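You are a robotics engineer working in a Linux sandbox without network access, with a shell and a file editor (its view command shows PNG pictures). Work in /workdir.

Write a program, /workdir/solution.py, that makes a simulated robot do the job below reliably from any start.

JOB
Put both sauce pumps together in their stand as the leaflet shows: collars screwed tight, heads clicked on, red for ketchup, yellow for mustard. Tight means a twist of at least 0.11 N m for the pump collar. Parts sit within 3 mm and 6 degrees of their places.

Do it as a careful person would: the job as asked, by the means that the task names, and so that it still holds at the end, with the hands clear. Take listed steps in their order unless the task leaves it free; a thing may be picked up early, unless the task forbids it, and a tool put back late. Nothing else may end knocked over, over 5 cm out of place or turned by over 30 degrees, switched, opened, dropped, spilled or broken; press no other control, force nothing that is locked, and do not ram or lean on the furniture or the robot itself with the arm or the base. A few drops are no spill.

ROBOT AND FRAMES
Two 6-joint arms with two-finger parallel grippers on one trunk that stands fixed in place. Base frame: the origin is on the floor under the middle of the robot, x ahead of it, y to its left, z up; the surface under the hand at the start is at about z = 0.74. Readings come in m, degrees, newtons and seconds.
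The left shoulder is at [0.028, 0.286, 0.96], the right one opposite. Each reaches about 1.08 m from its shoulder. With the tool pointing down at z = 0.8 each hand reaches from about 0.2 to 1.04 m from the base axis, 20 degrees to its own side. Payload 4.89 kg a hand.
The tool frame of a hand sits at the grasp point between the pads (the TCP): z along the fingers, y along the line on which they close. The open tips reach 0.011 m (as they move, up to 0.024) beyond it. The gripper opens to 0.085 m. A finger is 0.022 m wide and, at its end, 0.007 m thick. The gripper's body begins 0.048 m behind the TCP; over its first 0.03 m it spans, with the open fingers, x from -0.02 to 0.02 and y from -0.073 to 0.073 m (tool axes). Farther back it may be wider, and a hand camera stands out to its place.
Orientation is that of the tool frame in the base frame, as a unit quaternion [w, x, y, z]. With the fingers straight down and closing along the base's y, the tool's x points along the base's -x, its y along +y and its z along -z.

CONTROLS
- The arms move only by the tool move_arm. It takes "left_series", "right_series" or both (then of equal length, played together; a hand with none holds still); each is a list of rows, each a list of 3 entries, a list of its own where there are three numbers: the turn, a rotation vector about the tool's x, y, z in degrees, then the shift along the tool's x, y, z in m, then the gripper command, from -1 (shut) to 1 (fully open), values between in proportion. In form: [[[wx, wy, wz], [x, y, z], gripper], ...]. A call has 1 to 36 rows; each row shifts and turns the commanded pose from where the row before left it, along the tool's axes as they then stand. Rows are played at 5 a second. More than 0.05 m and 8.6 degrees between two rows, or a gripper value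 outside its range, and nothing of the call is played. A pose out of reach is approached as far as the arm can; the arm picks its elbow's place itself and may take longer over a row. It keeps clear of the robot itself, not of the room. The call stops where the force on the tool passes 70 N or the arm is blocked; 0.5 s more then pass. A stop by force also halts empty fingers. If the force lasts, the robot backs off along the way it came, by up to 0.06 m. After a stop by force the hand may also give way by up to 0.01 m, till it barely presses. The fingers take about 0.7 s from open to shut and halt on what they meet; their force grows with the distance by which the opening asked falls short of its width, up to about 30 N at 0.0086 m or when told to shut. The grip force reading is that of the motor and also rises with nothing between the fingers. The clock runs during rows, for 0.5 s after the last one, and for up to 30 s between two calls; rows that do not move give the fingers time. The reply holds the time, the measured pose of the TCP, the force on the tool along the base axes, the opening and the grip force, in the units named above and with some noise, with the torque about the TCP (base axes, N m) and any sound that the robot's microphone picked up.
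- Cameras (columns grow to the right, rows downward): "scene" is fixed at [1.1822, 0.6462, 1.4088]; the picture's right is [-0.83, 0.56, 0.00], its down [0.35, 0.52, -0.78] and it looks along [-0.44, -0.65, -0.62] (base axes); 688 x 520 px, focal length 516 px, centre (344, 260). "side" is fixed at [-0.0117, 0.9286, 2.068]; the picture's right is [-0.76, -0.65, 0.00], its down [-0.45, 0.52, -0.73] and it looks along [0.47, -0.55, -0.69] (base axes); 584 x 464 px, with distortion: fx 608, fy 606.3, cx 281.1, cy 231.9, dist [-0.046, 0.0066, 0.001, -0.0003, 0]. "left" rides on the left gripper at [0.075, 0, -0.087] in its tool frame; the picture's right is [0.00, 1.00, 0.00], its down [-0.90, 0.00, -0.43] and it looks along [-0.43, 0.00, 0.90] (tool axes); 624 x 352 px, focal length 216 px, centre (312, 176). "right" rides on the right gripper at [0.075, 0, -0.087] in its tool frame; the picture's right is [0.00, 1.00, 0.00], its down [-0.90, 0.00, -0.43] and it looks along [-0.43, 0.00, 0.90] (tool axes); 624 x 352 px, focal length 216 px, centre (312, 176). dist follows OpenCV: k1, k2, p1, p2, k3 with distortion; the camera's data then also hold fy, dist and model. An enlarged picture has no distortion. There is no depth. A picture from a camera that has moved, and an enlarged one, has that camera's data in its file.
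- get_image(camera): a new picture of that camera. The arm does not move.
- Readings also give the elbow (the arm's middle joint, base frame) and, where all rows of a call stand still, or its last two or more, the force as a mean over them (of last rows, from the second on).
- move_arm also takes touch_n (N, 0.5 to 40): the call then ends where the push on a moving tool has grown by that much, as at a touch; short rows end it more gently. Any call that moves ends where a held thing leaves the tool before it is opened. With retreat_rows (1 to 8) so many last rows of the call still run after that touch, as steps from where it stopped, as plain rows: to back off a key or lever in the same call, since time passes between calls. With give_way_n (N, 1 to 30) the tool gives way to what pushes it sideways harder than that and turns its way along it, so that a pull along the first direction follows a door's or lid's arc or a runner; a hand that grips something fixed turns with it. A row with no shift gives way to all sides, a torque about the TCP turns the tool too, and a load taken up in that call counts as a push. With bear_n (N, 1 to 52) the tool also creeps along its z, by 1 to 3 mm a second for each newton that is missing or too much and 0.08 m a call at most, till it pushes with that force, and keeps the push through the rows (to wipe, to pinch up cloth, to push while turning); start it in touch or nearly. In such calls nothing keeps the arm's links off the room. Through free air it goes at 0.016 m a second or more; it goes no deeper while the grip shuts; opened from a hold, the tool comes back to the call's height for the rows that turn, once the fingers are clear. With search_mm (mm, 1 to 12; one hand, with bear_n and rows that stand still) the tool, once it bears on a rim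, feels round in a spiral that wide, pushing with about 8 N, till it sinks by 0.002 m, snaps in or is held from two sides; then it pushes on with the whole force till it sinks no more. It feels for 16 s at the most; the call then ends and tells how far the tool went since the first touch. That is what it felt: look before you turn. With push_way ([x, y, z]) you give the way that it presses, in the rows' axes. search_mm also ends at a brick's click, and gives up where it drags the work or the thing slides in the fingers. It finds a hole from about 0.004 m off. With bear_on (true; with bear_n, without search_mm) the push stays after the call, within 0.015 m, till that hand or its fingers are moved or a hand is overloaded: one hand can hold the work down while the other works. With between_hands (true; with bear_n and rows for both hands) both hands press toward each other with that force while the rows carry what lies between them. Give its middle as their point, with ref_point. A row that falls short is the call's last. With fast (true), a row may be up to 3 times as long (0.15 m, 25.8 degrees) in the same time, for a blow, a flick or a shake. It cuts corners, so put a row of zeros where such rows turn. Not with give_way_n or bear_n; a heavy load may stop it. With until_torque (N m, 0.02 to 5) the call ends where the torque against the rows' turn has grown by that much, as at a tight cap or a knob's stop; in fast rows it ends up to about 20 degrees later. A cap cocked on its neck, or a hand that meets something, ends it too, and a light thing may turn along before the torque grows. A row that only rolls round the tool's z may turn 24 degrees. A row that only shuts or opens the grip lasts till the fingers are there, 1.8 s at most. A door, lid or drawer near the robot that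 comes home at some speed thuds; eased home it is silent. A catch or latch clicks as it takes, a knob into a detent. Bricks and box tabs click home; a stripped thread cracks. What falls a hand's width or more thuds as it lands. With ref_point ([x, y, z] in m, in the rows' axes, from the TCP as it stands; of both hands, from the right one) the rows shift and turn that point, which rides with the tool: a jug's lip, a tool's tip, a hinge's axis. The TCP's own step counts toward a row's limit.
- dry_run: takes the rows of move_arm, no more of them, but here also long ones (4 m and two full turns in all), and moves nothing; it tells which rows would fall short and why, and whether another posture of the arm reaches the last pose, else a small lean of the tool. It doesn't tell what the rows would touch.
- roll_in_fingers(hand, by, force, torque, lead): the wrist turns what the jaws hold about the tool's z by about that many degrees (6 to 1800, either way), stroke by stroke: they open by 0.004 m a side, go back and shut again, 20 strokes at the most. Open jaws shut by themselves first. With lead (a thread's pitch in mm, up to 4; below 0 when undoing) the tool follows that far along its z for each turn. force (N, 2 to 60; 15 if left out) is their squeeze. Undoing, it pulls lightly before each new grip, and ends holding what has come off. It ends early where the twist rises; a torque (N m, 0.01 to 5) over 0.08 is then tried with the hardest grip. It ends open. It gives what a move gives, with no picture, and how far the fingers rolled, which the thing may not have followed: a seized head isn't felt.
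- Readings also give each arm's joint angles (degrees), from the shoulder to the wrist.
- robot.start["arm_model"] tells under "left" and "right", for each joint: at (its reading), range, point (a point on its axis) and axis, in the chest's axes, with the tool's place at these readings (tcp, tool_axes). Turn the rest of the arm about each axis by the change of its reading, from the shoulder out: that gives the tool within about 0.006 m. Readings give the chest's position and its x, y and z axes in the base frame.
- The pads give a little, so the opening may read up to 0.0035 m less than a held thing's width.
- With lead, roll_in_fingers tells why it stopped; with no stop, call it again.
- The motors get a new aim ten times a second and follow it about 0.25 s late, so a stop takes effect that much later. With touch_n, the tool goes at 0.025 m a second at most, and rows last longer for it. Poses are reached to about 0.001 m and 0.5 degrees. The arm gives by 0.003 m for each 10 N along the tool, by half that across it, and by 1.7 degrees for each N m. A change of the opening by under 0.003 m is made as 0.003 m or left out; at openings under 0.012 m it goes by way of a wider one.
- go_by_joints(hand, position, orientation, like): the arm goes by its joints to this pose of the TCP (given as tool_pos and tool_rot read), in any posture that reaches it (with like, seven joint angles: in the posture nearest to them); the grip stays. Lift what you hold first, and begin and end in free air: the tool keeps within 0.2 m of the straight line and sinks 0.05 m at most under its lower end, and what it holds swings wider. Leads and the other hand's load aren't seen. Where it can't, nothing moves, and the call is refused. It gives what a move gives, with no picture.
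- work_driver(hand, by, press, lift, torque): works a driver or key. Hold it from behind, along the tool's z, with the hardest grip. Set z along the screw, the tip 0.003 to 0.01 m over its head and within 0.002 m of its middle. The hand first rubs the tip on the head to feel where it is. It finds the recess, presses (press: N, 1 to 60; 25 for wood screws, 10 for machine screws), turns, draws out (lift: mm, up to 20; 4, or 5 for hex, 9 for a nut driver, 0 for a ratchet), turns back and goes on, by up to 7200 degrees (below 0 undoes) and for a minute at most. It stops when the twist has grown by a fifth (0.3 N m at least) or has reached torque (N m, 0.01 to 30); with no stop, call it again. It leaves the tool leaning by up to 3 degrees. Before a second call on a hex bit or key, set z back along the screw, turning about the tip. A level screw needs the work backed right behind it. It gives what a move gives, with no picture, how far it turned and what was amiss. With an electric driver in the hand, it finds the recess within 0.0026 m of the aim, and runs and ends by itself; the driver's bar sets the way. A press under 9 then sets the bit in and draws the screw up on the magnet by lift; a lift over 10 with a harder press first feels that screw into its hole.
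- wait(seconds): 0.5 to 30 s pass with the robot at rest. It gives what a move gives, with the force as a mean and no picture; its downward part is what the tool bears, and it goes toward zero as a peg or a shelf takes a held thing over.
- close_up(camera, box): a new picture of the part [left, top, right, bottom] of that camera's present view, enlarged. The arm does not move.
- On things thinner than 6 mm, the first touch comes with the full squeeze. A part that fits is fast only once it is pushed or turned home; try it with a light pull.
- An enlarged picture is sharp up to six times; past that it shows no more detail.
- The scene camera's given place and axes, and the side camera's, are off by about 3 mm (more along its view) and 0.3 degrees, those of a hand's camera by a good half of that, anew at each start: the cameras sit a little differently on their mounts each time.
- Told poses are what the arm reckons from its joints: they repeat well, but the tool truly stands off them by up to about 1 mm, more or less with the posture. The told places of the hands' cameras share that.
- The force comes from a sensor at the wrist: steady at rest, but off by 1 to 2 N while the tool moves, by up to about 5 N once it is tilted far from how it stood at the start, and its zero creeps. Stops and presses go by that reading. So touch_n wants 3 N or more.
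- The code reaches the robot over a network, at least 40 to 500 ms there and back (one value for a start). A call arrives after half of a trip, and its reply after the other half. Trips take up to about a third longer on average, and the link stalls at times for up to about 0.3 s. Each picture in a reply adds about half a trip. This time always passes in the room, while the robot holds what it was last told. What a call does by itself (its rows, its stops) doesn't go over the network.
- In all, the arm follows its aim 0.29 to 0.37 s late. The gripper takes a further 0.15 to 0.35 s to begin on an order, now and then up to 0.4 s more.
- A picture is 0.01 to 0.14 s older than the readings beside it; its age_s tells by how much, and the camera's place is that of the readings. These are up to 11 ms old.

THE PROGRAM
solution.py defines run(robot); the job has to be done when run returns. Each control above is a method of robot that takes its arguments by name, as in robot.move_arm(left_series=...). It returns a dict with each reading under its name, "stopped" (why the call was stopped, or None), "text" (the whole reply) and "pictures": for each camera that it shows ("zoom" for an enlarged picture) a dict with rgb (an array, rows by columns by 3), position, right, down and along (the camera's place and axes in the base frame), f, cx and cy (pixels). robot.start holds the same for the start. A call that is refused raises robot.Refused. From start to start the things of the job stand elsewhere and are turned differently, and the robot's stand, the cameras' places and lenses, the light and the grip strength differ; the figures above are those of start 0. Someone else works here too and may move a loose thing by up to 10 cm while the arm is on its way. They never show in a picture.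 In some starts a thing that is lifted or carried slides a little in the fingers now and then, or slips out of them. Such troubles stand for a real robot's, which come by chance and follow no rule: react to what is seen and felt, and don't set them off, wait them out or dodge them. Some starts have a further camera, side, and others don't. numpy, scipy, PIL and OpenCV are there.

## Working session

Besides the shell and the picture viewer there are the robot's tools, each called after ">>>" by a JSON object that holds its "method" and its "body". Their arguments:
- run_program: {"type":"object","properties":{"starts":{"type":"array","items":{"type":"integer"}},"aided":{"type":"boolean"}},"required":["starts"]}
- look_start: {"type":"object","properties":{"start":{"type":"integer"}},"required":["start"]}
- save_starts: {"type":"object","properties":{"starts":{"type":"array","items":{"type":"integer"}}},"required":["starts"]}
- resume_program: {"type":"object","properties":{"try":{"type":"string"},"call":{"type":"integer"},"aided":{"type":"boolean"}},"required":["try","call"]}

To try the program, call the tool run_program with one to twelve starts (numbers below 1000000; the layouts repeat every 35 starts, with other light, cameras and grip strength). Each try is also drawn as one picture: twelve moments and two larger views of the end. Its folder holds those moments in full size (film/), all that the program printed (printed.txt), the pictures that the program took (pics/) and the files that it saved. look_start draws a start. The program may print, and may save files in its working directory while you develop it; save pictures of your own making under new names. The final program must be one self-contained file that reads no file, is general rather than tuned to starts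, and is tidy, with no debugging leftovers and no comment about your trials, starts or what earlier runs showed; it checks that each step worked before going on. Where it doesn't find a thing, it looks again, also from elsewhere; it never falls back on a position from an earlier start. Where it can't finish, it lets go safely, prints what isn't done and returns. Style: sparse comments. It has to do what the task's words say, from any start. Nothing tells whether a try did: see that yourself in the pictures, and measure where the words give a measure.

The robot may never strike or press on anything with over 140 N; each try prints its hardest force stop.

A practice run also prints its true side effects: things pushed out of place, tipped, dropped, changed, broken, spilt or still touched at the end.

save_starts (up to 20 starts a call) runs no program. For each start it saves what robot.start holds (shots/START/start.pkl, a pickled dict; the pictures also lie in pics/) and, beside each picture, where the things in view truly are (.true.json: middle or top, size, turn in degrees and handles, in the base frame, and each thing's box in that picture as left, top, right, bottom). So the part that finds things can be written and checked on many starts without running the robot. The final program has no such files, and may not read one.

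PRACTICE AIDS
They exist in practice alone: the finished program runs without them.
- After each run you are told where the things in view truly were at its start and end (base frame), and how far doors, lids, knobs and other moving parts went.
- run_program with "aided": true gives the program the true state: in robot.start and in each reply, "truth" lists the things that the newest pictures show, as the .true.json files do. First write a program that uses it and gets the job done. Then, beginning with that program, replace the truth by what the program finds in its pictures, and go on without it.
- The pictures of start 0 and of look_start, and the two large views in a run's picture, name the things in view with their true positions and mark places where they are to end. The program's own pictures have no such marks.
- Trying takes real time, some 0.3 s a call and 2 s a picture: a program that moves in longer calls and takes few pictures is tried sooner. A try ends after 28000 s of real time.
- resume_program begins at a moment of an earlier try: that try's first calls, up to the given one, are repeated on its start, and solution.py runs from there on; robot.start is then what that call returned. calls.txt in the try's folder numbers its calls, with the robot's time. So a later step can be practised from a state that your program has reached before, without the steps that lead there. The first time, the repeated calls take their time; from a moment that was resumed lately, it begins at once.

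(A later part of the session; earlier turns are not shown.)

```bash
cd /workdir; sed -n 291,540p src/h_job.py
```

```text
        debug('fit', self, 'bore', [view], trial, barrel.T, ())
        if trial.score < 0.25:
            raise Missing('the barrel is not where it was')
        grey, steps = view.rgb.mean(2), np.arange(-1.5, 1.6, 0.25)

        def brightness(r, z, x=0, y=0):
            return np.percentile(sample(grey, view.project(apply(trial.T, (around(r, z, 40) + (x, y, 0)) * MM))[0][None]), 70)

        level = brightness(4, 20) if part.kind == 'ball' else min(brightness(10, 23, x, y) for x in steps for y in steps)
        debug('note', f'bore {part.kind} {level / brightness(11, 55):.2f}')
        return level > 0.5 * brightness(11, 55)

    def landed(self, pump, kind):
        """Looks on the pump for a part that is nowhere on the table, and returns it if it sits right there."""
        part, hand = Thing(kind, pump.seat(kind), pump.colour), self.nearest_hand(pump.seat(kind)[:3, 3])
        part.colour = {'head': pump.colour, 'ball': 'glitter', 'spring': 'glitter', 'plunger': 'dark', 'collar': 'dark'}.get(kind)
        self.things.append(part)
        if kind not in ('ball', 'spring'):
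            self.go(hand, self.viewpoint(hand, at(pump.mouth(kind)) + around(0.012, 0.01), 0.2, (55, 70)))
            self.post_watcher(hand, pump, kind, hand.aim)
        return part if self.seated(hand, pump, part) else None

    # ------------------------------------------------------------ putting on

    def align(self, hand, pump):
        """Brings the held part over its mouth, by what both cameras show."""
        part = hand.held
        way = self.placing(hand, part, hand.hold, hand.width, pump)[1]
        for _ in range(4):
            if way is None:
                break
            self.post_watcher(hand, pump, part.kind, way.hover, way.final, way.away)
            if not close(hand.aim, way.hover, 0.02, 10):
                self.go(hand, shifted(way.hover, UP * 0.025))
            arrived = self.creep(hand, (way.hover, 0.005), (way.hover, 1))
            views = self.observe(hand, pump, part)
            slid = [shifted(part.T, -UP * length) for length in (0.009, 0.018)]
            swung = [turned(part.T, at(hand.aim, z=0.012), hand.aim[:3, 1] * turn) for turn in (-18, 18) if part.kind != 'ball']
            if not self.measure(part, views, *slid, *swung):
                break
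            hand.hold = inverse(part.T) @ views[0].tool
            way = self.placing(hand, part, hand.hold, hand.width, pump)[1]
            if arrived and way and close(hand.aim, way.hover, 0.003, 2.5):
                return way
        self.set_down(hand)
        raise Missing(f'the {part.kind} could not be lined up as it was held')

    def lower(self, hand, way, probes):
        """Lowers the held part through its mouth, feeling beside it where it catches, and tells whether it went in."""
        depth = (way.entry - way.final)[2, 3]
        # A collar that has met the thread must not be lifted again: the barrel would come with it.
        enough = {'head': depth - 0.001, 'collar': 0.008}.get(hand.held.kind, 0.002)
        end = way.final if way.drop else shifted(way.final, -UP * 0.0012)
        legs = [(way.hover, 0.001), (way.hover, 1), (shifted(way.entry, UP * 0.004), 0.004)]
        if depth > 0.02:
            legs += [(shifted(way.entry, -UP * 0.004), 0.0015), (shifted(way.final, UP * 0.008), 0.004)]
        self.creep(hand, *[leg for leg in legs if leg[0][2, 3] > way.final[2, 3]], (end, 0.0015))
        for probe in [*probes, None]:
            short = (self.tool(hand) - way.final)[2, 3]
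            debug('note', f'lowered: short {short * 1000:.1f} of depth {depth * 1000:.1f}, drop {way.drop * 1000:.1f}')
            if short < enough or probe is None:
                return short < enough
            start = shifted(way.final, probe + UP * (short + 0.002))
            self.play({hand: [shifted(hand.aim, UP * 0.002), start, start]})
            self.creep(hand, (shifted(end, probe), 0.0015))

    def click(self, hand, pump, way):
        """Pushes a head home; if the grip is too weak for that, the fingertips press on its top."""
        self.creep(hand, (shifted(hand.aim, -UP * 0.02), 0.0015), touch=24)
        heard, head = 'snap' in self.reading['text'], hand.held
        self.back_off(hand, way.opening, BACK_OFF)
        head.T = pump.seat('head')
        if not heard:
            top = at(head.T, z=head.shape.height + fingertip(0))
            poses = frame(top, -UP, heading(np.arange(0, 360, 30)))
            press = poses[np.argmin(strain(hand.name, poses, shifted(poses, UP * BACK_OFF)) + travel(hand.name, hand.aim, poses))]
            self.go(hand, shifted(press, UP * 0.035))
            self.fingers(hand, 0)
            self.creep(hand, (shifted(press, UP * 0.012), 0.004), (shifted(press, -UP * 0.01), 0.0015), touch=28)
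            self.play({hand: line(hand.aim, shifted(press, UP * BACK_OFF), 0.01)})
            self.fingers(hand, OPEN)

    def insert(self, hand, pump):
        part = hand.held
        for probes in ((), PROBES):
            way = self.align(hand, pump)
            if self.lower(hand, way, probes):
                break
            self.play({hand: line(hand.aim, way.hover, 0.005)})
        else:
            raise Trouble(f'the {part.kind} caught on its way down')
        if part.kind == 'head':
            self.click(hand, pump, way)
        else:
            self.back_off(hand, way.opening, BACK_OFF)
            part.T = shifted(part.T, -UP * way.drop)
        if not self.seated(hand, pump, part):
            raise Missing(f'the {part.kind} does not sit right')
        return part

    def put_on(self, pump, kind):
        hand, part = next((hand for hand in self.hands.values() if hand.held), None), None
        if hand is None and len(self.loose(kind)) < sum(kind not in other.parts for other in self.pumps):
            part = not any(map(pump.bears, self.loose(kind))) and self.landed(pump, kind)
        pump.parts[kind] = part or self.insert(hand or self.fetch(pump, kind), pump)

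    # ------------------------------------------------------------ the collar

    @contextmanager
    def reached_in(self, hand, goal, opening, length):
        """The hand goes straight on to the goal, and lets go and draws back whatever happens there."""
        try:
            if not self.creep(hand, (goal @ pose(-UP * length), 0.002), (goal, 0.005)):
                raise Trouble(f'the {hand.name} hand met something at the pump')
            yield
        finally:
            self.back_off(hand, opening, length)

    def clamp(self, hand, width):
        self.fingers(hand, 0)
        debug('note', f'clamp {hand.gap * 1000:.1f}')
        if not holds(hand.gap, width):
            raise Trouble(f'the {hand.name} hand has no hold at the pump')

    def offset(self, view, thing, spread, starts=(0,)):
        """How far a built part is off its known place, as this picture has it."""
        trials = [fit(Thing(thing.kind, shifted(thing.T, start)), [view], spread, self.others(thing), 600) for start in starts]
        trial = max(trials, key=lambda trial: trial.score)
        debug('fit', self, 'offset', [view], trial, thing.T, self.others(thing))
        if trial.score < 0.2:
            raise Missing(f'the {thing.kind} is not where it was')
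        return (trial.T - thing.T)[:3, 3]

    def screw(self, turner, first, span):
        """One stroke on the collar, in small steps once it bites. Tells whether the collar got tight."""
        def turned_on(T, degrees, pitch=PITCH):
            return shifted(turned(T, at(T, z=TURN_PIVOT), -UP * degrees), -UP * pitch * degrees / 360)

        def torque():
            return (self.read(turner, 'ft_torque') - np.cross(TURN_PIVOT * turner.aim[:3, 2], self.read(turner, 'force')))[2]

        self.play({turner: [turner.aim] * 2})
        idle, used, twist, bites = torque(), 0, 0, 0
        self.clamp(turner, 0.039)
        while twist < TIGHT and used < span + (12 if bites else -4):
            if bites:
                self.play({turner: [turned_on(turner.aim, 3 if twist > 0.1 else 6)] * 3})
            else:
                rows = [turned_on(turner.aim, turn) for turn in np.linspace(0, span - used, int((span - used) / 8) + 2)[1:]]
                bites = 0 if self.play({turner: rows}, until_torque=0.08) else 5
            used = wrap(bearing(first[:3, 1]) - bearing(turner.aim[:3, 1]) - 150) + 150
            twist = abs(torque() - idle)
            bites = 4 if twist > 0.06 else max(bites - 1, 0)
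            debug('note', f'twist {twist:.3f} at {used:.0f}')
        if twist < TIGHT:
            self.fingers(turner, TURN_OPENING)
            self.play({turner: [turned_on(first, turn, 0) for turn in np.arange(used, 0, -STROKE_STEP)] + [first] * 2})
        return twist >= TIGHT

    def side_look(self, hand, pump):
        """How far the pump is off its known place, and how high the collar stands over the barrel's hexagon."""
        cover, collar = pump.parts['cover'], pump.parts['collar']
        view = self.look(hand, np.vstack([body(cover), body(collar)]))
        off = self.offset(view, cover, freedom((0.001, 0.002, 0.001), 0, hand.aim[:3, :3]))
        collar.T = pump.seat('collar', TIGHT_HEIGHT)
        gap = (self.offset(view, collar, freedom(0.001, 0), off + np.outer((0, 0.003, 0.006), UP)) - off)[2]
        collar.T = shifted(collar.T, UP * gap)
        debug('note', f'collar gap {gap * 1000:.1f}')
        return off, gap

    def screw_down(self, turner, collar, stroke):
        self.go(turner, stroke[0] @ pose(-UP * TURN_AWAY), TURN_OPENING, make_room=False)
        view = self.look(turner, body(collar) + 0.01 * unit(body(collar) - collar.middle))
        off = self.offset(view, collar, freedom((0.002, 0.002, 0.001), 0))
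        first, span = shifted(stroke[0], (at(collar.T) + off - at(stroke[0], z=TURN_PIVOT)) * (1, 1, 0)), STROKE_STEP * (len(stroke) - 1)
        with self.reached_in(turner, first, TURN_OPENING, TURN_AWAY):
            return any(self.screw(turner, first, span) for _ in range(1400 // span))

    def tighten(self, pump):
        """One hand keeps the barrel from turning while the other screws the collar down."""
        holder, hold, stroke = self.wrench(pump, self.refused)
        self.refused.append(hold)
        turner, across = self.other(holder), hold[:3, 1]
        debug('note', f'holder {holder.name} way {bearing(hold[:3, 2]):.0f} stroke {len(stroke) * 8 - 8} lean {angle(stroke[0][:3, 2], -UP):.0f}')
        if clearance(turner.name, turner.aim, turner.skin(0.012), arm_solids(holder.name, hold, OPEN)) < 0.02:
            self.park(turner)
        self.go(holder, hold @ pose(-UP * HOLD_AWAY), HOLD_OPENING)
        off, gap = self.side_look(holder, pump)
        if not pump.tight:
            with self.reached_in(holder, shifted(hold, across * (across @ off)), HOLD_OPENING, HOLD_AWAY):
                self.clamp(holder, 0.044)
                pump.tight = self.screw_down(turner, pump.parts['collar'], stroke)
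            off, gap = self.side_look(holder, pump)
        pump.tight = pump.tight and gap < 0.002
        if not pump.tight:
            raise Trouble('the collar is not down and tight')

    # ------------------------------------------------------------ the whole

    def persist(self, step, *arguments):
        """Does a step; after a mishap does it again, with a new look round where that may help."""
        unsure, self.mistaken, self.refused = not self.things, [], []
        for attempt in range(ATTEMPTS):
            try:
                if unsure:
                    self.look_round()
                return step(*arguments)
            except Trouble as trouble:
                print(f'Mishap: {trouble}.')
                unsure = isinstance(trouble, Missing) or attempt % 2 == 1 or not self.things
                debug('trouble', self, trouble)
        raise Trouble('too many mishaps')

    def work(self):
        self.calibrate()
        for kind in SEATS:
            for pump in self.pumps:
                debug('note', f'=== {kind} {pump.colour}')
                self.persist(self.put_on, pump, kind)
                if kind == 'collar':
                    self.persist(self.tighten, pump)

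    def stand_clear(self):
        for hand in self.hands.values():
            with suppress(Trouble):
                if hand.held:
                    self.set_down(hand)
            with suppress(Trouble):
                if hand.held:
                    self.creep(hand, (shifted(hand.aim, UP * (TABLE - lowest(hand.held))), 0.005), touch=4)
                    self.back_off(hand, min(hand.width + 0.016, OPEN), BACK_OFF)
        for hand in self.hands.values():
            with suppress(Trouble):
                self.park(hand)

    def left_to_do(self):
        for pump in self.pumps:
            steps = [f'put on the {kind}' for kind in SEATS if kind not in pump.parts] + ['tighten the collar'] * (not pump.tight)
            if steps:
                yield f'Not done on the {pump.colour} pump: ' + ', '.join(steps) + '.'


def run(robot):
    job = Job(robot)
    with suppress(Trouble):
        job.work()
    job.stand_clear()
    print('\n'.join(job.left_to_do()) or 'Both pumps are assembled.')
```

```bash
cd /workdir; for k in spring ball; do echo $k; cat runs/0*/log.txt | grep -h "bore $k " | awk '{print $3}' | sort -n | tr '\n' ' '; echo; done; awk 'length>120' src/*.py | wc -l;  awk 'length>130' src/*.py | wc -l; python3 -c "import black" ; python3 -c "import pyflakes"; python3 -c "import pycodestyle"; ls; ls dev; cat dev/ed.py
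```

```text
spring
0.09 0.10 0.10 0.10 0.11 0.11 0.14 0.48 0.56 0.58 0.59 0.62 0.66 0.68 0.71 0.71 0.72 0.72 0.73 0.76 0.77 0.77 0.77 0.78 0.78 0.78 0.78 0.78 0.78 0.79 0.80 0.80 0.80 0.81 0.81 0.81 0.81 0.81 0.82 0.82 0.82 0.83 0.83 0.83 0.84 0.84 0.84 0.85 0.85 0.85 0.85 0.86 0.86 0.86 0.87 0.87 0.88 0.88 0.88 0.89 0.89 0.90 0.90 0.90 0.90 0.90 0.91 0.91 0.91 0.91 0.91 0.92 0.93 0.93 0.94 0.94 0.94 0.95 0.98 0.98 0.99 0.99 1.01 1.03 1.04 
ball
0.78 0.79 0.80 0.81 0.83 0.83 0.84 0.85 0.85 0.85 0.85 0.86 0.86 0.86 0.87 0.87 0.88 0.88 0.89 0.89 0.89 0.90 0.90 0.90 0.91 0.91 0.91 0.92 0.92 0.93 0.93 0.93 0.93 0.93 0.93 0.94 0.94 0.94 0.94 0.94 0.94 0.94 0.95 0.95 0.95 0.96 0.96 0.97 0.97 0.97 0.98 0.98 0.98 0.98 0.99 0.99 0.99 1.00 1.00 1.00 1.00 1.01 1.01 1.02 1.02 1.02 1.03 1.04 1.05 1.05 1.05 1.05 1.05 1.07 1.09 1.14 1.15 1.17 1.20 1.21 
77
21
__pycache__
bak
dev
pics
runs
shots
solution.py
src
start0
tr.py
base0.py
build.py
collect1.py
debug.py
e1.py
e2.py
e3.py
e3h.py
e4.py
e5.py
e6.py
e7.py
e8.py
e9.py
ed.py
mk.sh
mont.py
off.py
ov.py
pics.py
rect.py
resume.py
sheet.py
sidev.py
stat.py
t10.py
t11.py
t7.py
t9.py
tplan.py
twrench.py
def sub(f,a,b):
    f='/workdir/src/'+f+'.py'; s=open(f).read(); assert s.count(a)==1,(f,a,s.count(a)); open(f,'w').write(s.replace(a,b))
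def between(f,a,b,new):
    f='/workdir/src/'+f+'.py'; s=open(f).read(); i=s.index(a); j=s.index(b,i) if b else len(s); open(f,'w').write(s[:i]+new+s[j:])Traceback (most recent call last):
  File "<string>", line 1, in <module>
    import black
ModuleNotFoundError: No module named 'black'
Traceback (most recent call last):
  File "<string>", line 1, in <module>
    import pyflakes
ModuleNotFoundError: No module named 'pyflakes'
Traceback (most recent call last):
  File "<string>", line 1, in <module>
    import pycodestyle
ModuleNotFoundError: No module named 'pycodestyle'
```

```bash
cd /workdir; awk 'length>120 {print FILENAME":"FNR": "$0}' src/*.py | sed 's#src/##' | grep -v "debug(" 
```

```text
c_shapes.py:111:     return outline(np.tile((0.0, 0.0, r), (24, 1)), np.sqrt(1 - z * z)[:, None] * heading(137.5 * k) + np.outer(z, UP), r)
c_shapes.py:127:     rings = [(-20.5, -69.5, 11.5, 14.7, 16), (-20.5, 0.5, 12, 15.3, 23), (-20.5, 75.5, 16, 19.3, 26), (-95.5, -74.5, 4.5, 8, 15)]
c_shapes.py:141:     spots = [(colour, 0.4, apply(page, around(4, 0, 4, x) + 46 * EY)) for colour, x in (('red', 93.5), ('yellow', 158.5))]
c_shapes.py:149:                  [circle(44, 85), circle(40.5, 85), circle(44, 1, 0.5), circle(40.5, 3, 0.3), wall(44, 2, 84, 0.7)], 85),
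c_shapes.py:152:                     circle(16.5, 22), wall(21.45, 11, 21, 0.5), circle(39.7, 0, 0.5), circle(37, 0, 0.3), circle(15, 6)], 22),
c_shapes.py:155:                     [circle(14, 106), circle(12.25, 106), circle(14.3, 1, 0.7), circle(14.3, 24, 0.3), wall(14.3, 2, 84, 0.8),
c_shapes.py:158:     'ball': Shape([Tube(0, 7, 2, 14)], [sphere(8), circle(5.8, 11, 2)], 16, ('glitter', 1, around(5, 8), around(2, 8, 3))),
c_shapes.py:161:                      [circle(10.5, 14), circle(10.5, 1), wall(10.5, 2, 13), wall(5, 15, 76), circle(5, 77), circle(4, 78)], 78,
c_shapes.py:171:                   ('red yellow', 0.5, around(10, 22), around(15, 6), around(10, 0), [(x, 0, 18.7) for x in (22, 27, 32)])),
c_shapes.py:173:                     *(Tube(inner, 49.4, 8, top, pose((x * MM, 0, 0))) for x in WELLS.values() for inner, top in ((0, 42), (45.3, 47.7), (47.3, 50)))],
c_shapes.py:175:                     *(circle(r, z, 1, x) for x in WELLS.values() for r, z in ((45.3, 47.7), (47.3, 50), (48.9, 50), (49.5, 44.3), (49.5, 14.1)))], 50,
d_see.py:123:         step = np.linalg.solve(A.T @ (A * weight[:, None]) + np.eye(A.shape[1]), A.T @ (weight * (aim - self.slope @ centre)))
e_find.py:53:     """Which part of some points on a surface shows red, yellow, blue, green or dark, or glitters as small steel does."""
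e_find.py:60:             found.append(np.c_[cv2.cvtColor(sample(view.rgb, uv), cv2.COLOR_RGB2HSV)[0], energy / (energy + view.noise ** 2)])
e_find.py:109:         above = {'rgb': np.zeros((400, 400, 3)), 'position': UP * 10, 'along': -UP, 'right': EX, 'f': 4000, 'cx': 200, 'cy': 200}
e_find.py:145:                 corners = np.c_[(np.array([(0, 0), (1, 0), (1, 1), (0, 1)]) * view.size - view.centre) / view.f, np.ones(4)] @ view.axes
e_find.py:146:                 corners = ((view.eye + corners * drop / -np.minimum(corners[:, 2:], -0.2))[:, :2] - self.low) / self.CELL
e_find.py:206:             thing.score = judge(refit(thing, self.views, leeway(thing), others, thing.axis[2] < 0.7, 2), self.views, others)
f_plan.py:6: BALL_RADII = np.interp(BALL_AT, (0, 2, 2.3, 2.9, 3, 4, 5, 7, 7.5), (0.065, 0.068, 0.05, 0.048, 0.056, 0.045, 0.056, 0.058, 0.045))
f_plan.py:54:     effort = np.r_[0, np.cumsum(np.maximum(np.linalg.norm(np.diff(fine[:, :3, 3], axis=0), axis=1) / step, turns / turn) + 1e-9)]
f_plan.py:114: MEETINGS = frame(np.random.default_rng(2).uniform((0.58, -0.12, 0.98), (0.8, 0.12, 1.12), (6000, 3)), *np.random.default_rng(3).normal(size=(2, 6000, 3)))
f_plan.py:156:                         out.append((G, width, cost + direct * (abs(lean) / 40 + drop_for(kind, G, width) / 0.04), zone.step))
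f_plan.py:159:             out += [(frame(UP * 0.039, EX, x) @ pose(UP * (reach - fingertip(0.078))), 0.078, 4 - 100 * reach, 15) for x in (EY, -EY)]
f_plan.py:238:         floors = [(thing.solids()[0][0], thing.shape.solids[0].half / MM + (1.5, 1.5, 0)) for thing in self.things if thing.kind in FLOORS]
f_plan.py:274:         ways = [(0, i, *via, j, 1) for i in range(2, 10, 2) for j in range(3, 10, 2) for via in [(), *zip(range(10, 50))]
f_plan.py:277:         ways.sort(key=lambda way: 60 * len(way) + sum(np.linalg.norm(joints[i] - joints[j]) for i, j in zip(way, way[1:])))
f_plan.py:297:         costs = costs + strain(name, every.final, every.hover, every.away) + np.abs(joints_for(name, every.final)[0][:, 5]) / 300
f_plan.py:306:                         clearance(name, sweep(way.final, -way.final[:3, 2], (0, 0.02, BACK_OFF)), skin(opening), solids).min())
f_plan.py:332:         """The cost of the best way to hand over a part, held like this, for a pump: the giver's pose and the taker's grasp."""
f_plan.py:337:         near = hand_solids(G, width) + [solid for back in (0, 0.02, 0.04) for solid in hand_solids(G @ pose(-UP * back), width + PASS_OPENING)]
f_plan.py:339:         costs = np.where(distance(apply(holds, skin(opening, 0.02)), near + own, 0.004).min(1) > 0.003, np.repeat([grip[2] for grip in grips], 24), np.inf)
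f_plan.py:340:         mine = strain(giver.name, MEETINGS @ G, MEETINGS @ G @ pose(-UP * BACK_OFF)) + angle(MEETINGS[:, :3, :3] @ G[:3, 2], -UP) / 90
f_plan.py:345:             free = min(clearance(giver.name, sweep(give, -give[:3, 2], (0, BACK_OFF)), skin(width, 0.012), solids).min(),
f_plan.py:346:                        clearance(taker.name, sweep(take, -take[:3, 2], (0, HOVER)), skin(opening, 0.012), solids + arm).min())
f_plan.py:356:             cost, n = cheapest(both + self.placing(taker, part, H, wide, pump)[0], lambda n: crowding(meetings[n] @ G, takes[n]), 0)
f_plan.py:364:         """The best grasp, if any, of a part that is to go on a pump, at once or by way of the other hand, or else on a board."""
f_plan.py:377:                                  (skin(min(width + 0.008, OPEN), 0.03), lambda p: distance(p, solids, 0.002).min(1) > 0)):
f_plan.py:383:         totals = [costs[keep] + strain(hand.name, poses[keep], poses[keep] @ pose(-UP * HOVER), shifted(poses[keep], UP * lift))
f_plan.py:385:                   + travel(hand.name, hand.aim, poses[keep] @ pose(-UP * HOVER)) * (1 if len(hands) > 1 else 6) for hand in hands]
f_plan.py:398:                 if self.floor_room(fingers) > 0.0013 and distance(apply(way_in, skin(opening)), part.solids()).min() > 0.002:
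f_plan.py:405:             if best == np.inf or clearance(hand.name, sweep(T, UP, np.linspace(0, lift, 5)), skin(width), solids).min() < 0:
f_plan.py:414:         """A free pose from which the hand's camera sees the points, from about that far and at one of these elevations."""
f_plan.py:416:         shade = solids_of([t for t in self.things if t.kind in ('leaflet', 'jar', 'barrel', 'cover') and t is not self.other(hand).held])
f_plan.py:421:         poses = frame(target + reach * scale[:, None] * back, -back, heading(way + 90)) @ spin(roll) @ inverse(MOUNT @ in_camera)
f_plan.py:422:         costs = strain(name, poses) + 2 * travel(name, hand.aim, poses) + angle(poses[:, :3, 2], -UP) / 90 + (scale != 1)
f_plan.py:443:         """The longest run of free poses in which a hand, leaning by so much, turns about the upright through a point."""
f_plan.py:454:         """Which hand holds the barrel from the side and where, and the poses for a stroke of the other on the collar."""
f_plan.py:466:             room = clearance(holder.name, sweep(hold, -hold[:3, 2], (0, 0.04, HOLD_AWAY)), skin(HOLD_OPENING), solids).min()
f_plan.py:469:             strokes[k] = self.stroke(self.other(holder), axis + UP * TURN_HEIGHT, lean, arm_solids(holder.name, hold, 0.044), solids)
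g_rig.py:20:         turn = Rotation.from_rotvec(hand.bias[3:], degrees=True) * Rotation.from_quat(np.roll(self.read(hand, 'tool_rot'), -1))
g_rig.py:36:                 hand.aim = shifted(hand.aim @ pose(turn=turn_between(hand.aim, now) * share), (now - hand.aim)[:3, 3] * share)
g_rig.py:143:         self.play({hand: line(hand.aim, shifted(hand.aim, UP * (1.05 - hand.aim[2, 3]))) for hand in self.hands.values()})
g_rig.py:151:         """Pictures of the table from above, reaching so much farther toward its edges; both arms sweep toward the left."""
h_job.py:5: LANDMARKS = {'jar': 'stand', 'cover': 'jar', 'barrel': 'cover', 'ball': 'barrel', 'spring': 'barrel', 'plunger': 'barrel',
h_job.py:44:         known = [thing for thing in self.loose(*SEARCH_ORDER) if sure(thing) and search.confirms(thing, self.others(thing))]
h_job.py:49:             return not any(kind == thing.kind and np.linalg.norm(thing.middle - place) < 0.008 for kind, place in self.mistaken)
h_job.py:83:         return min(parts, key=lambda part: sum(sign * np.linalg.norm(part.middle - place) for place, sign in heads) - 10 * pump.bears(part))
h_job.py:123:             if grasp is None or grasp.hand is hand and close(hand.aim, grasp.hover, 0.012 * looks_taken, 10 * looks_taken):
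h_job.py:179:         self.creep(hand, (way.hover, 1), (shifted(way.final, UP * 0.006), 0.004), (shifted(way.final, -UP * 0.002), 0.001), touch=4)
h_job.py:215:         """Brings the other camera to where it sees the mouth from the side, across this hand's view from T and out of its way."""
h_job.py:231:         mine = fit(Thing(landmark.kind, landmark.T), [own], freedom((0.002, 0.002, 0.001 * level), (0, 0, turn)), others, 600)
h_job.py:246:             trials = [fit(Thing('plunger', plunger.T), [own, side], freedom((reach, reach, 0), (1, 1, 0)), self.others(plunger), 800)
h_job.py:278:         if off[2] > (0.0045 if part.kind == 'collar' else 0.0025) or np.linalg.norm(off) > 0.006 or angle(part.axis, UP) > 4.5 or askew:
h_job.py:284:         """Looks down the barrel: its foot is black until the ball lies there, and so is its ledge until the spring stands on it."""
h_job.py:297:             return np.percentile(sample(grey, view.project(apply(trial.T, (around(r, z, 40) + (x, y, 0)) * MM))[0][None]), 70)
h_job.py:299:         level = brightness(4, 20) if part.kind == 'ball' else min(brightness(10, 23, x, y) for x in steps for y in steps)
h_job.py:306:         part.colour = {'head': pump.colour, 'ball': 'glitter', 'spring': 'glitter', 'plunger': 'dark', 'collar': 'dark'}.get(kind)
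h_job.py:328:             swung = [turned(part.T, at(hand.aim, z=0.012), hand.aim[:3, 1] * turn) for turn in (-18, 18) if part.kind != 'ball']
h_job.py:366:             press = poses[np.argmin(strain(hand.name, poses, shifted(poses, UP * BACK_OFF)) + travel(hand.name, hand.aim, poses))]
h_job.py:417:         trials = [fit(Thing(thing.kind, shifted(thing.T, start)), [view], spread, self.others(thing), 600) for start in starts]
h_job.py:430:             return (self.read(turner, 'ft_torque') - np.cross(TURN_PIVOT * turner.aim[:3, 2], self.read(turner, 'force')))[2]
h_job.py:439:                 rows = [turned_on(turner.aim, turn) for turn in np.linspace(0, span - used, int((span - used) / 8) + 2)[1:]]
h_job.py:465:         first, span = shifted(stroke[0], (at(collar.T) + off - at(stroke[0], z=TURN_PIVOT)) * (1, 1, 0)), STROKE_STEP * (len(stroke) - 1)
h_job.py:528:             steps = [f'put on the {kind}' for kind in SEATS if kind not in pump.parts] + ['tighten the collar'] * (not pump.tight)
```

View /workdir/start0/pics/000_scene.png

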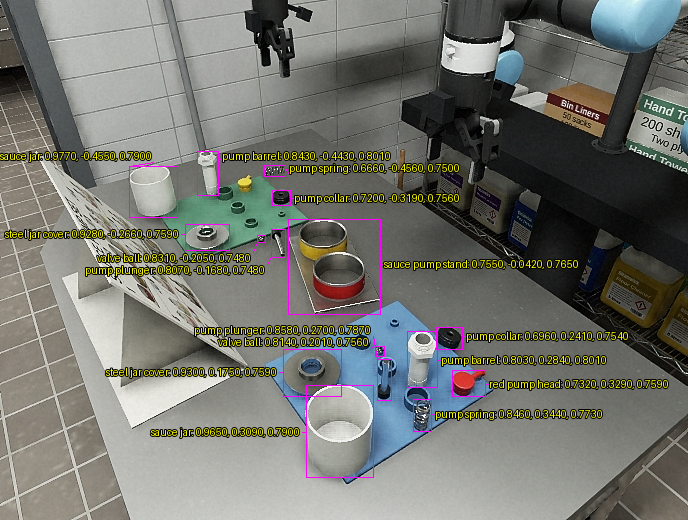

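```bash
cd /workdir; ls pics | head -30; ls -d /workdir/runs/00* | head -20; ls /tmp/*.png | head -50; ls runs/001* | head
```

```text
/workdir/runs/003_start0
/workdir/runs/004_start0
/workdir/runs/005_start0
/workdir/runs/006_start0
/workdir/runs/007_start0
/workdir/runs/008_start0
/workdir/runs/009_start0
/tmp/a.png
/tmp/b.png
/tmp/c.png
/tmp/m.png
/tmp/m0.png
/tmp/m1.png
/tmp/m2.pngls: cannot access 'runs/001*': No such file or directory
```

```bash
cd /workdir; cat dev/e1.py | head -60; ls runs/003_start0 runs/003_start0/pics | head -40; find . -iname "*leaf*" | head
```

```text
def run(robot):
    b=Bot(robot)
    print(str(robot.start.get('truth'))[:600])
    P=dict(barrel=([0.803,0.284,0.801],0.06),plunger=([0.858,0.27,0.787],0.045),spring=([0.846,0.344,0.773],0.03),ball=([0.814,0.201,0.756],0.02),cover=([0.93,0.175,0.759],0.052),jar=([0.965,0.309,0.79],0.065),collar=([0.696,0.241,0.754],0.025),head=([0.732,0.329,0.759],0.04),stand=([0.77,0.01,0.765],0.07),stand2=([0.755,-0.042,0.765],0.13))
    for n,(p,r) in P.items():
        b.look('left',p,0.27,0,-25); b.rep('left',n)
        b.zoom('left',p,r,'top_'+n)
    b.go('left',[0.6,0.2,1.0],down(0))
    for n,(p,r) in P.items():
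        b.look('left',p,0.33,20 if n in('plunger','spring') else -10,25); b.rep('left',n)
        b.zoom('left',p,r,'obl_'+n)
    b.go('left',[0.6,0.3,1.0],down(0))
    P=dict(spring=([0.666,-0.456,0.75],0.03),plunger=([0.807,-0.168,0.748],0.045),ball=([0.831,-0.205,0.748],0.02),collar=([0.72,-0.319,0.756],0.025),cover=([0.928,-0.266,0.759],0.052),barrel=([0.843,-0.443,0.83],0.03))
    for n,(p,r) in P.items():
        b.look('right',p,0.27,0,-25); b.rep('right',n)
        b.zoom('right',p,r,'rtop_'+n)
    b.truth()
runs/003_start0:
blue.png
calls.txt
film
film.png
green.png
l.png
l0.png
l1.png
l2.png
leaf_side.png
pics
printed.txt
solution.py
stand.png

runs/003_start0/pics:
000_left.json
000_left.png
000_right.json
000_right.png
000_scene.json
000_scene.png
000_side.json
000_side.png
001_zoom.json
001_zoom.png
002_zoom.json
002_zoom.png
003_zoom.json
003_zoom.png
004_zoom.json
004_zoom.png
006_left.json
006_left.png
007_zoom.json
007_zoom.png
009_zoom.json
009_zoom.png
010_zoom.json
./runs/003_start0/leaf_side.png
./runs/004_start0/leaf.png
```

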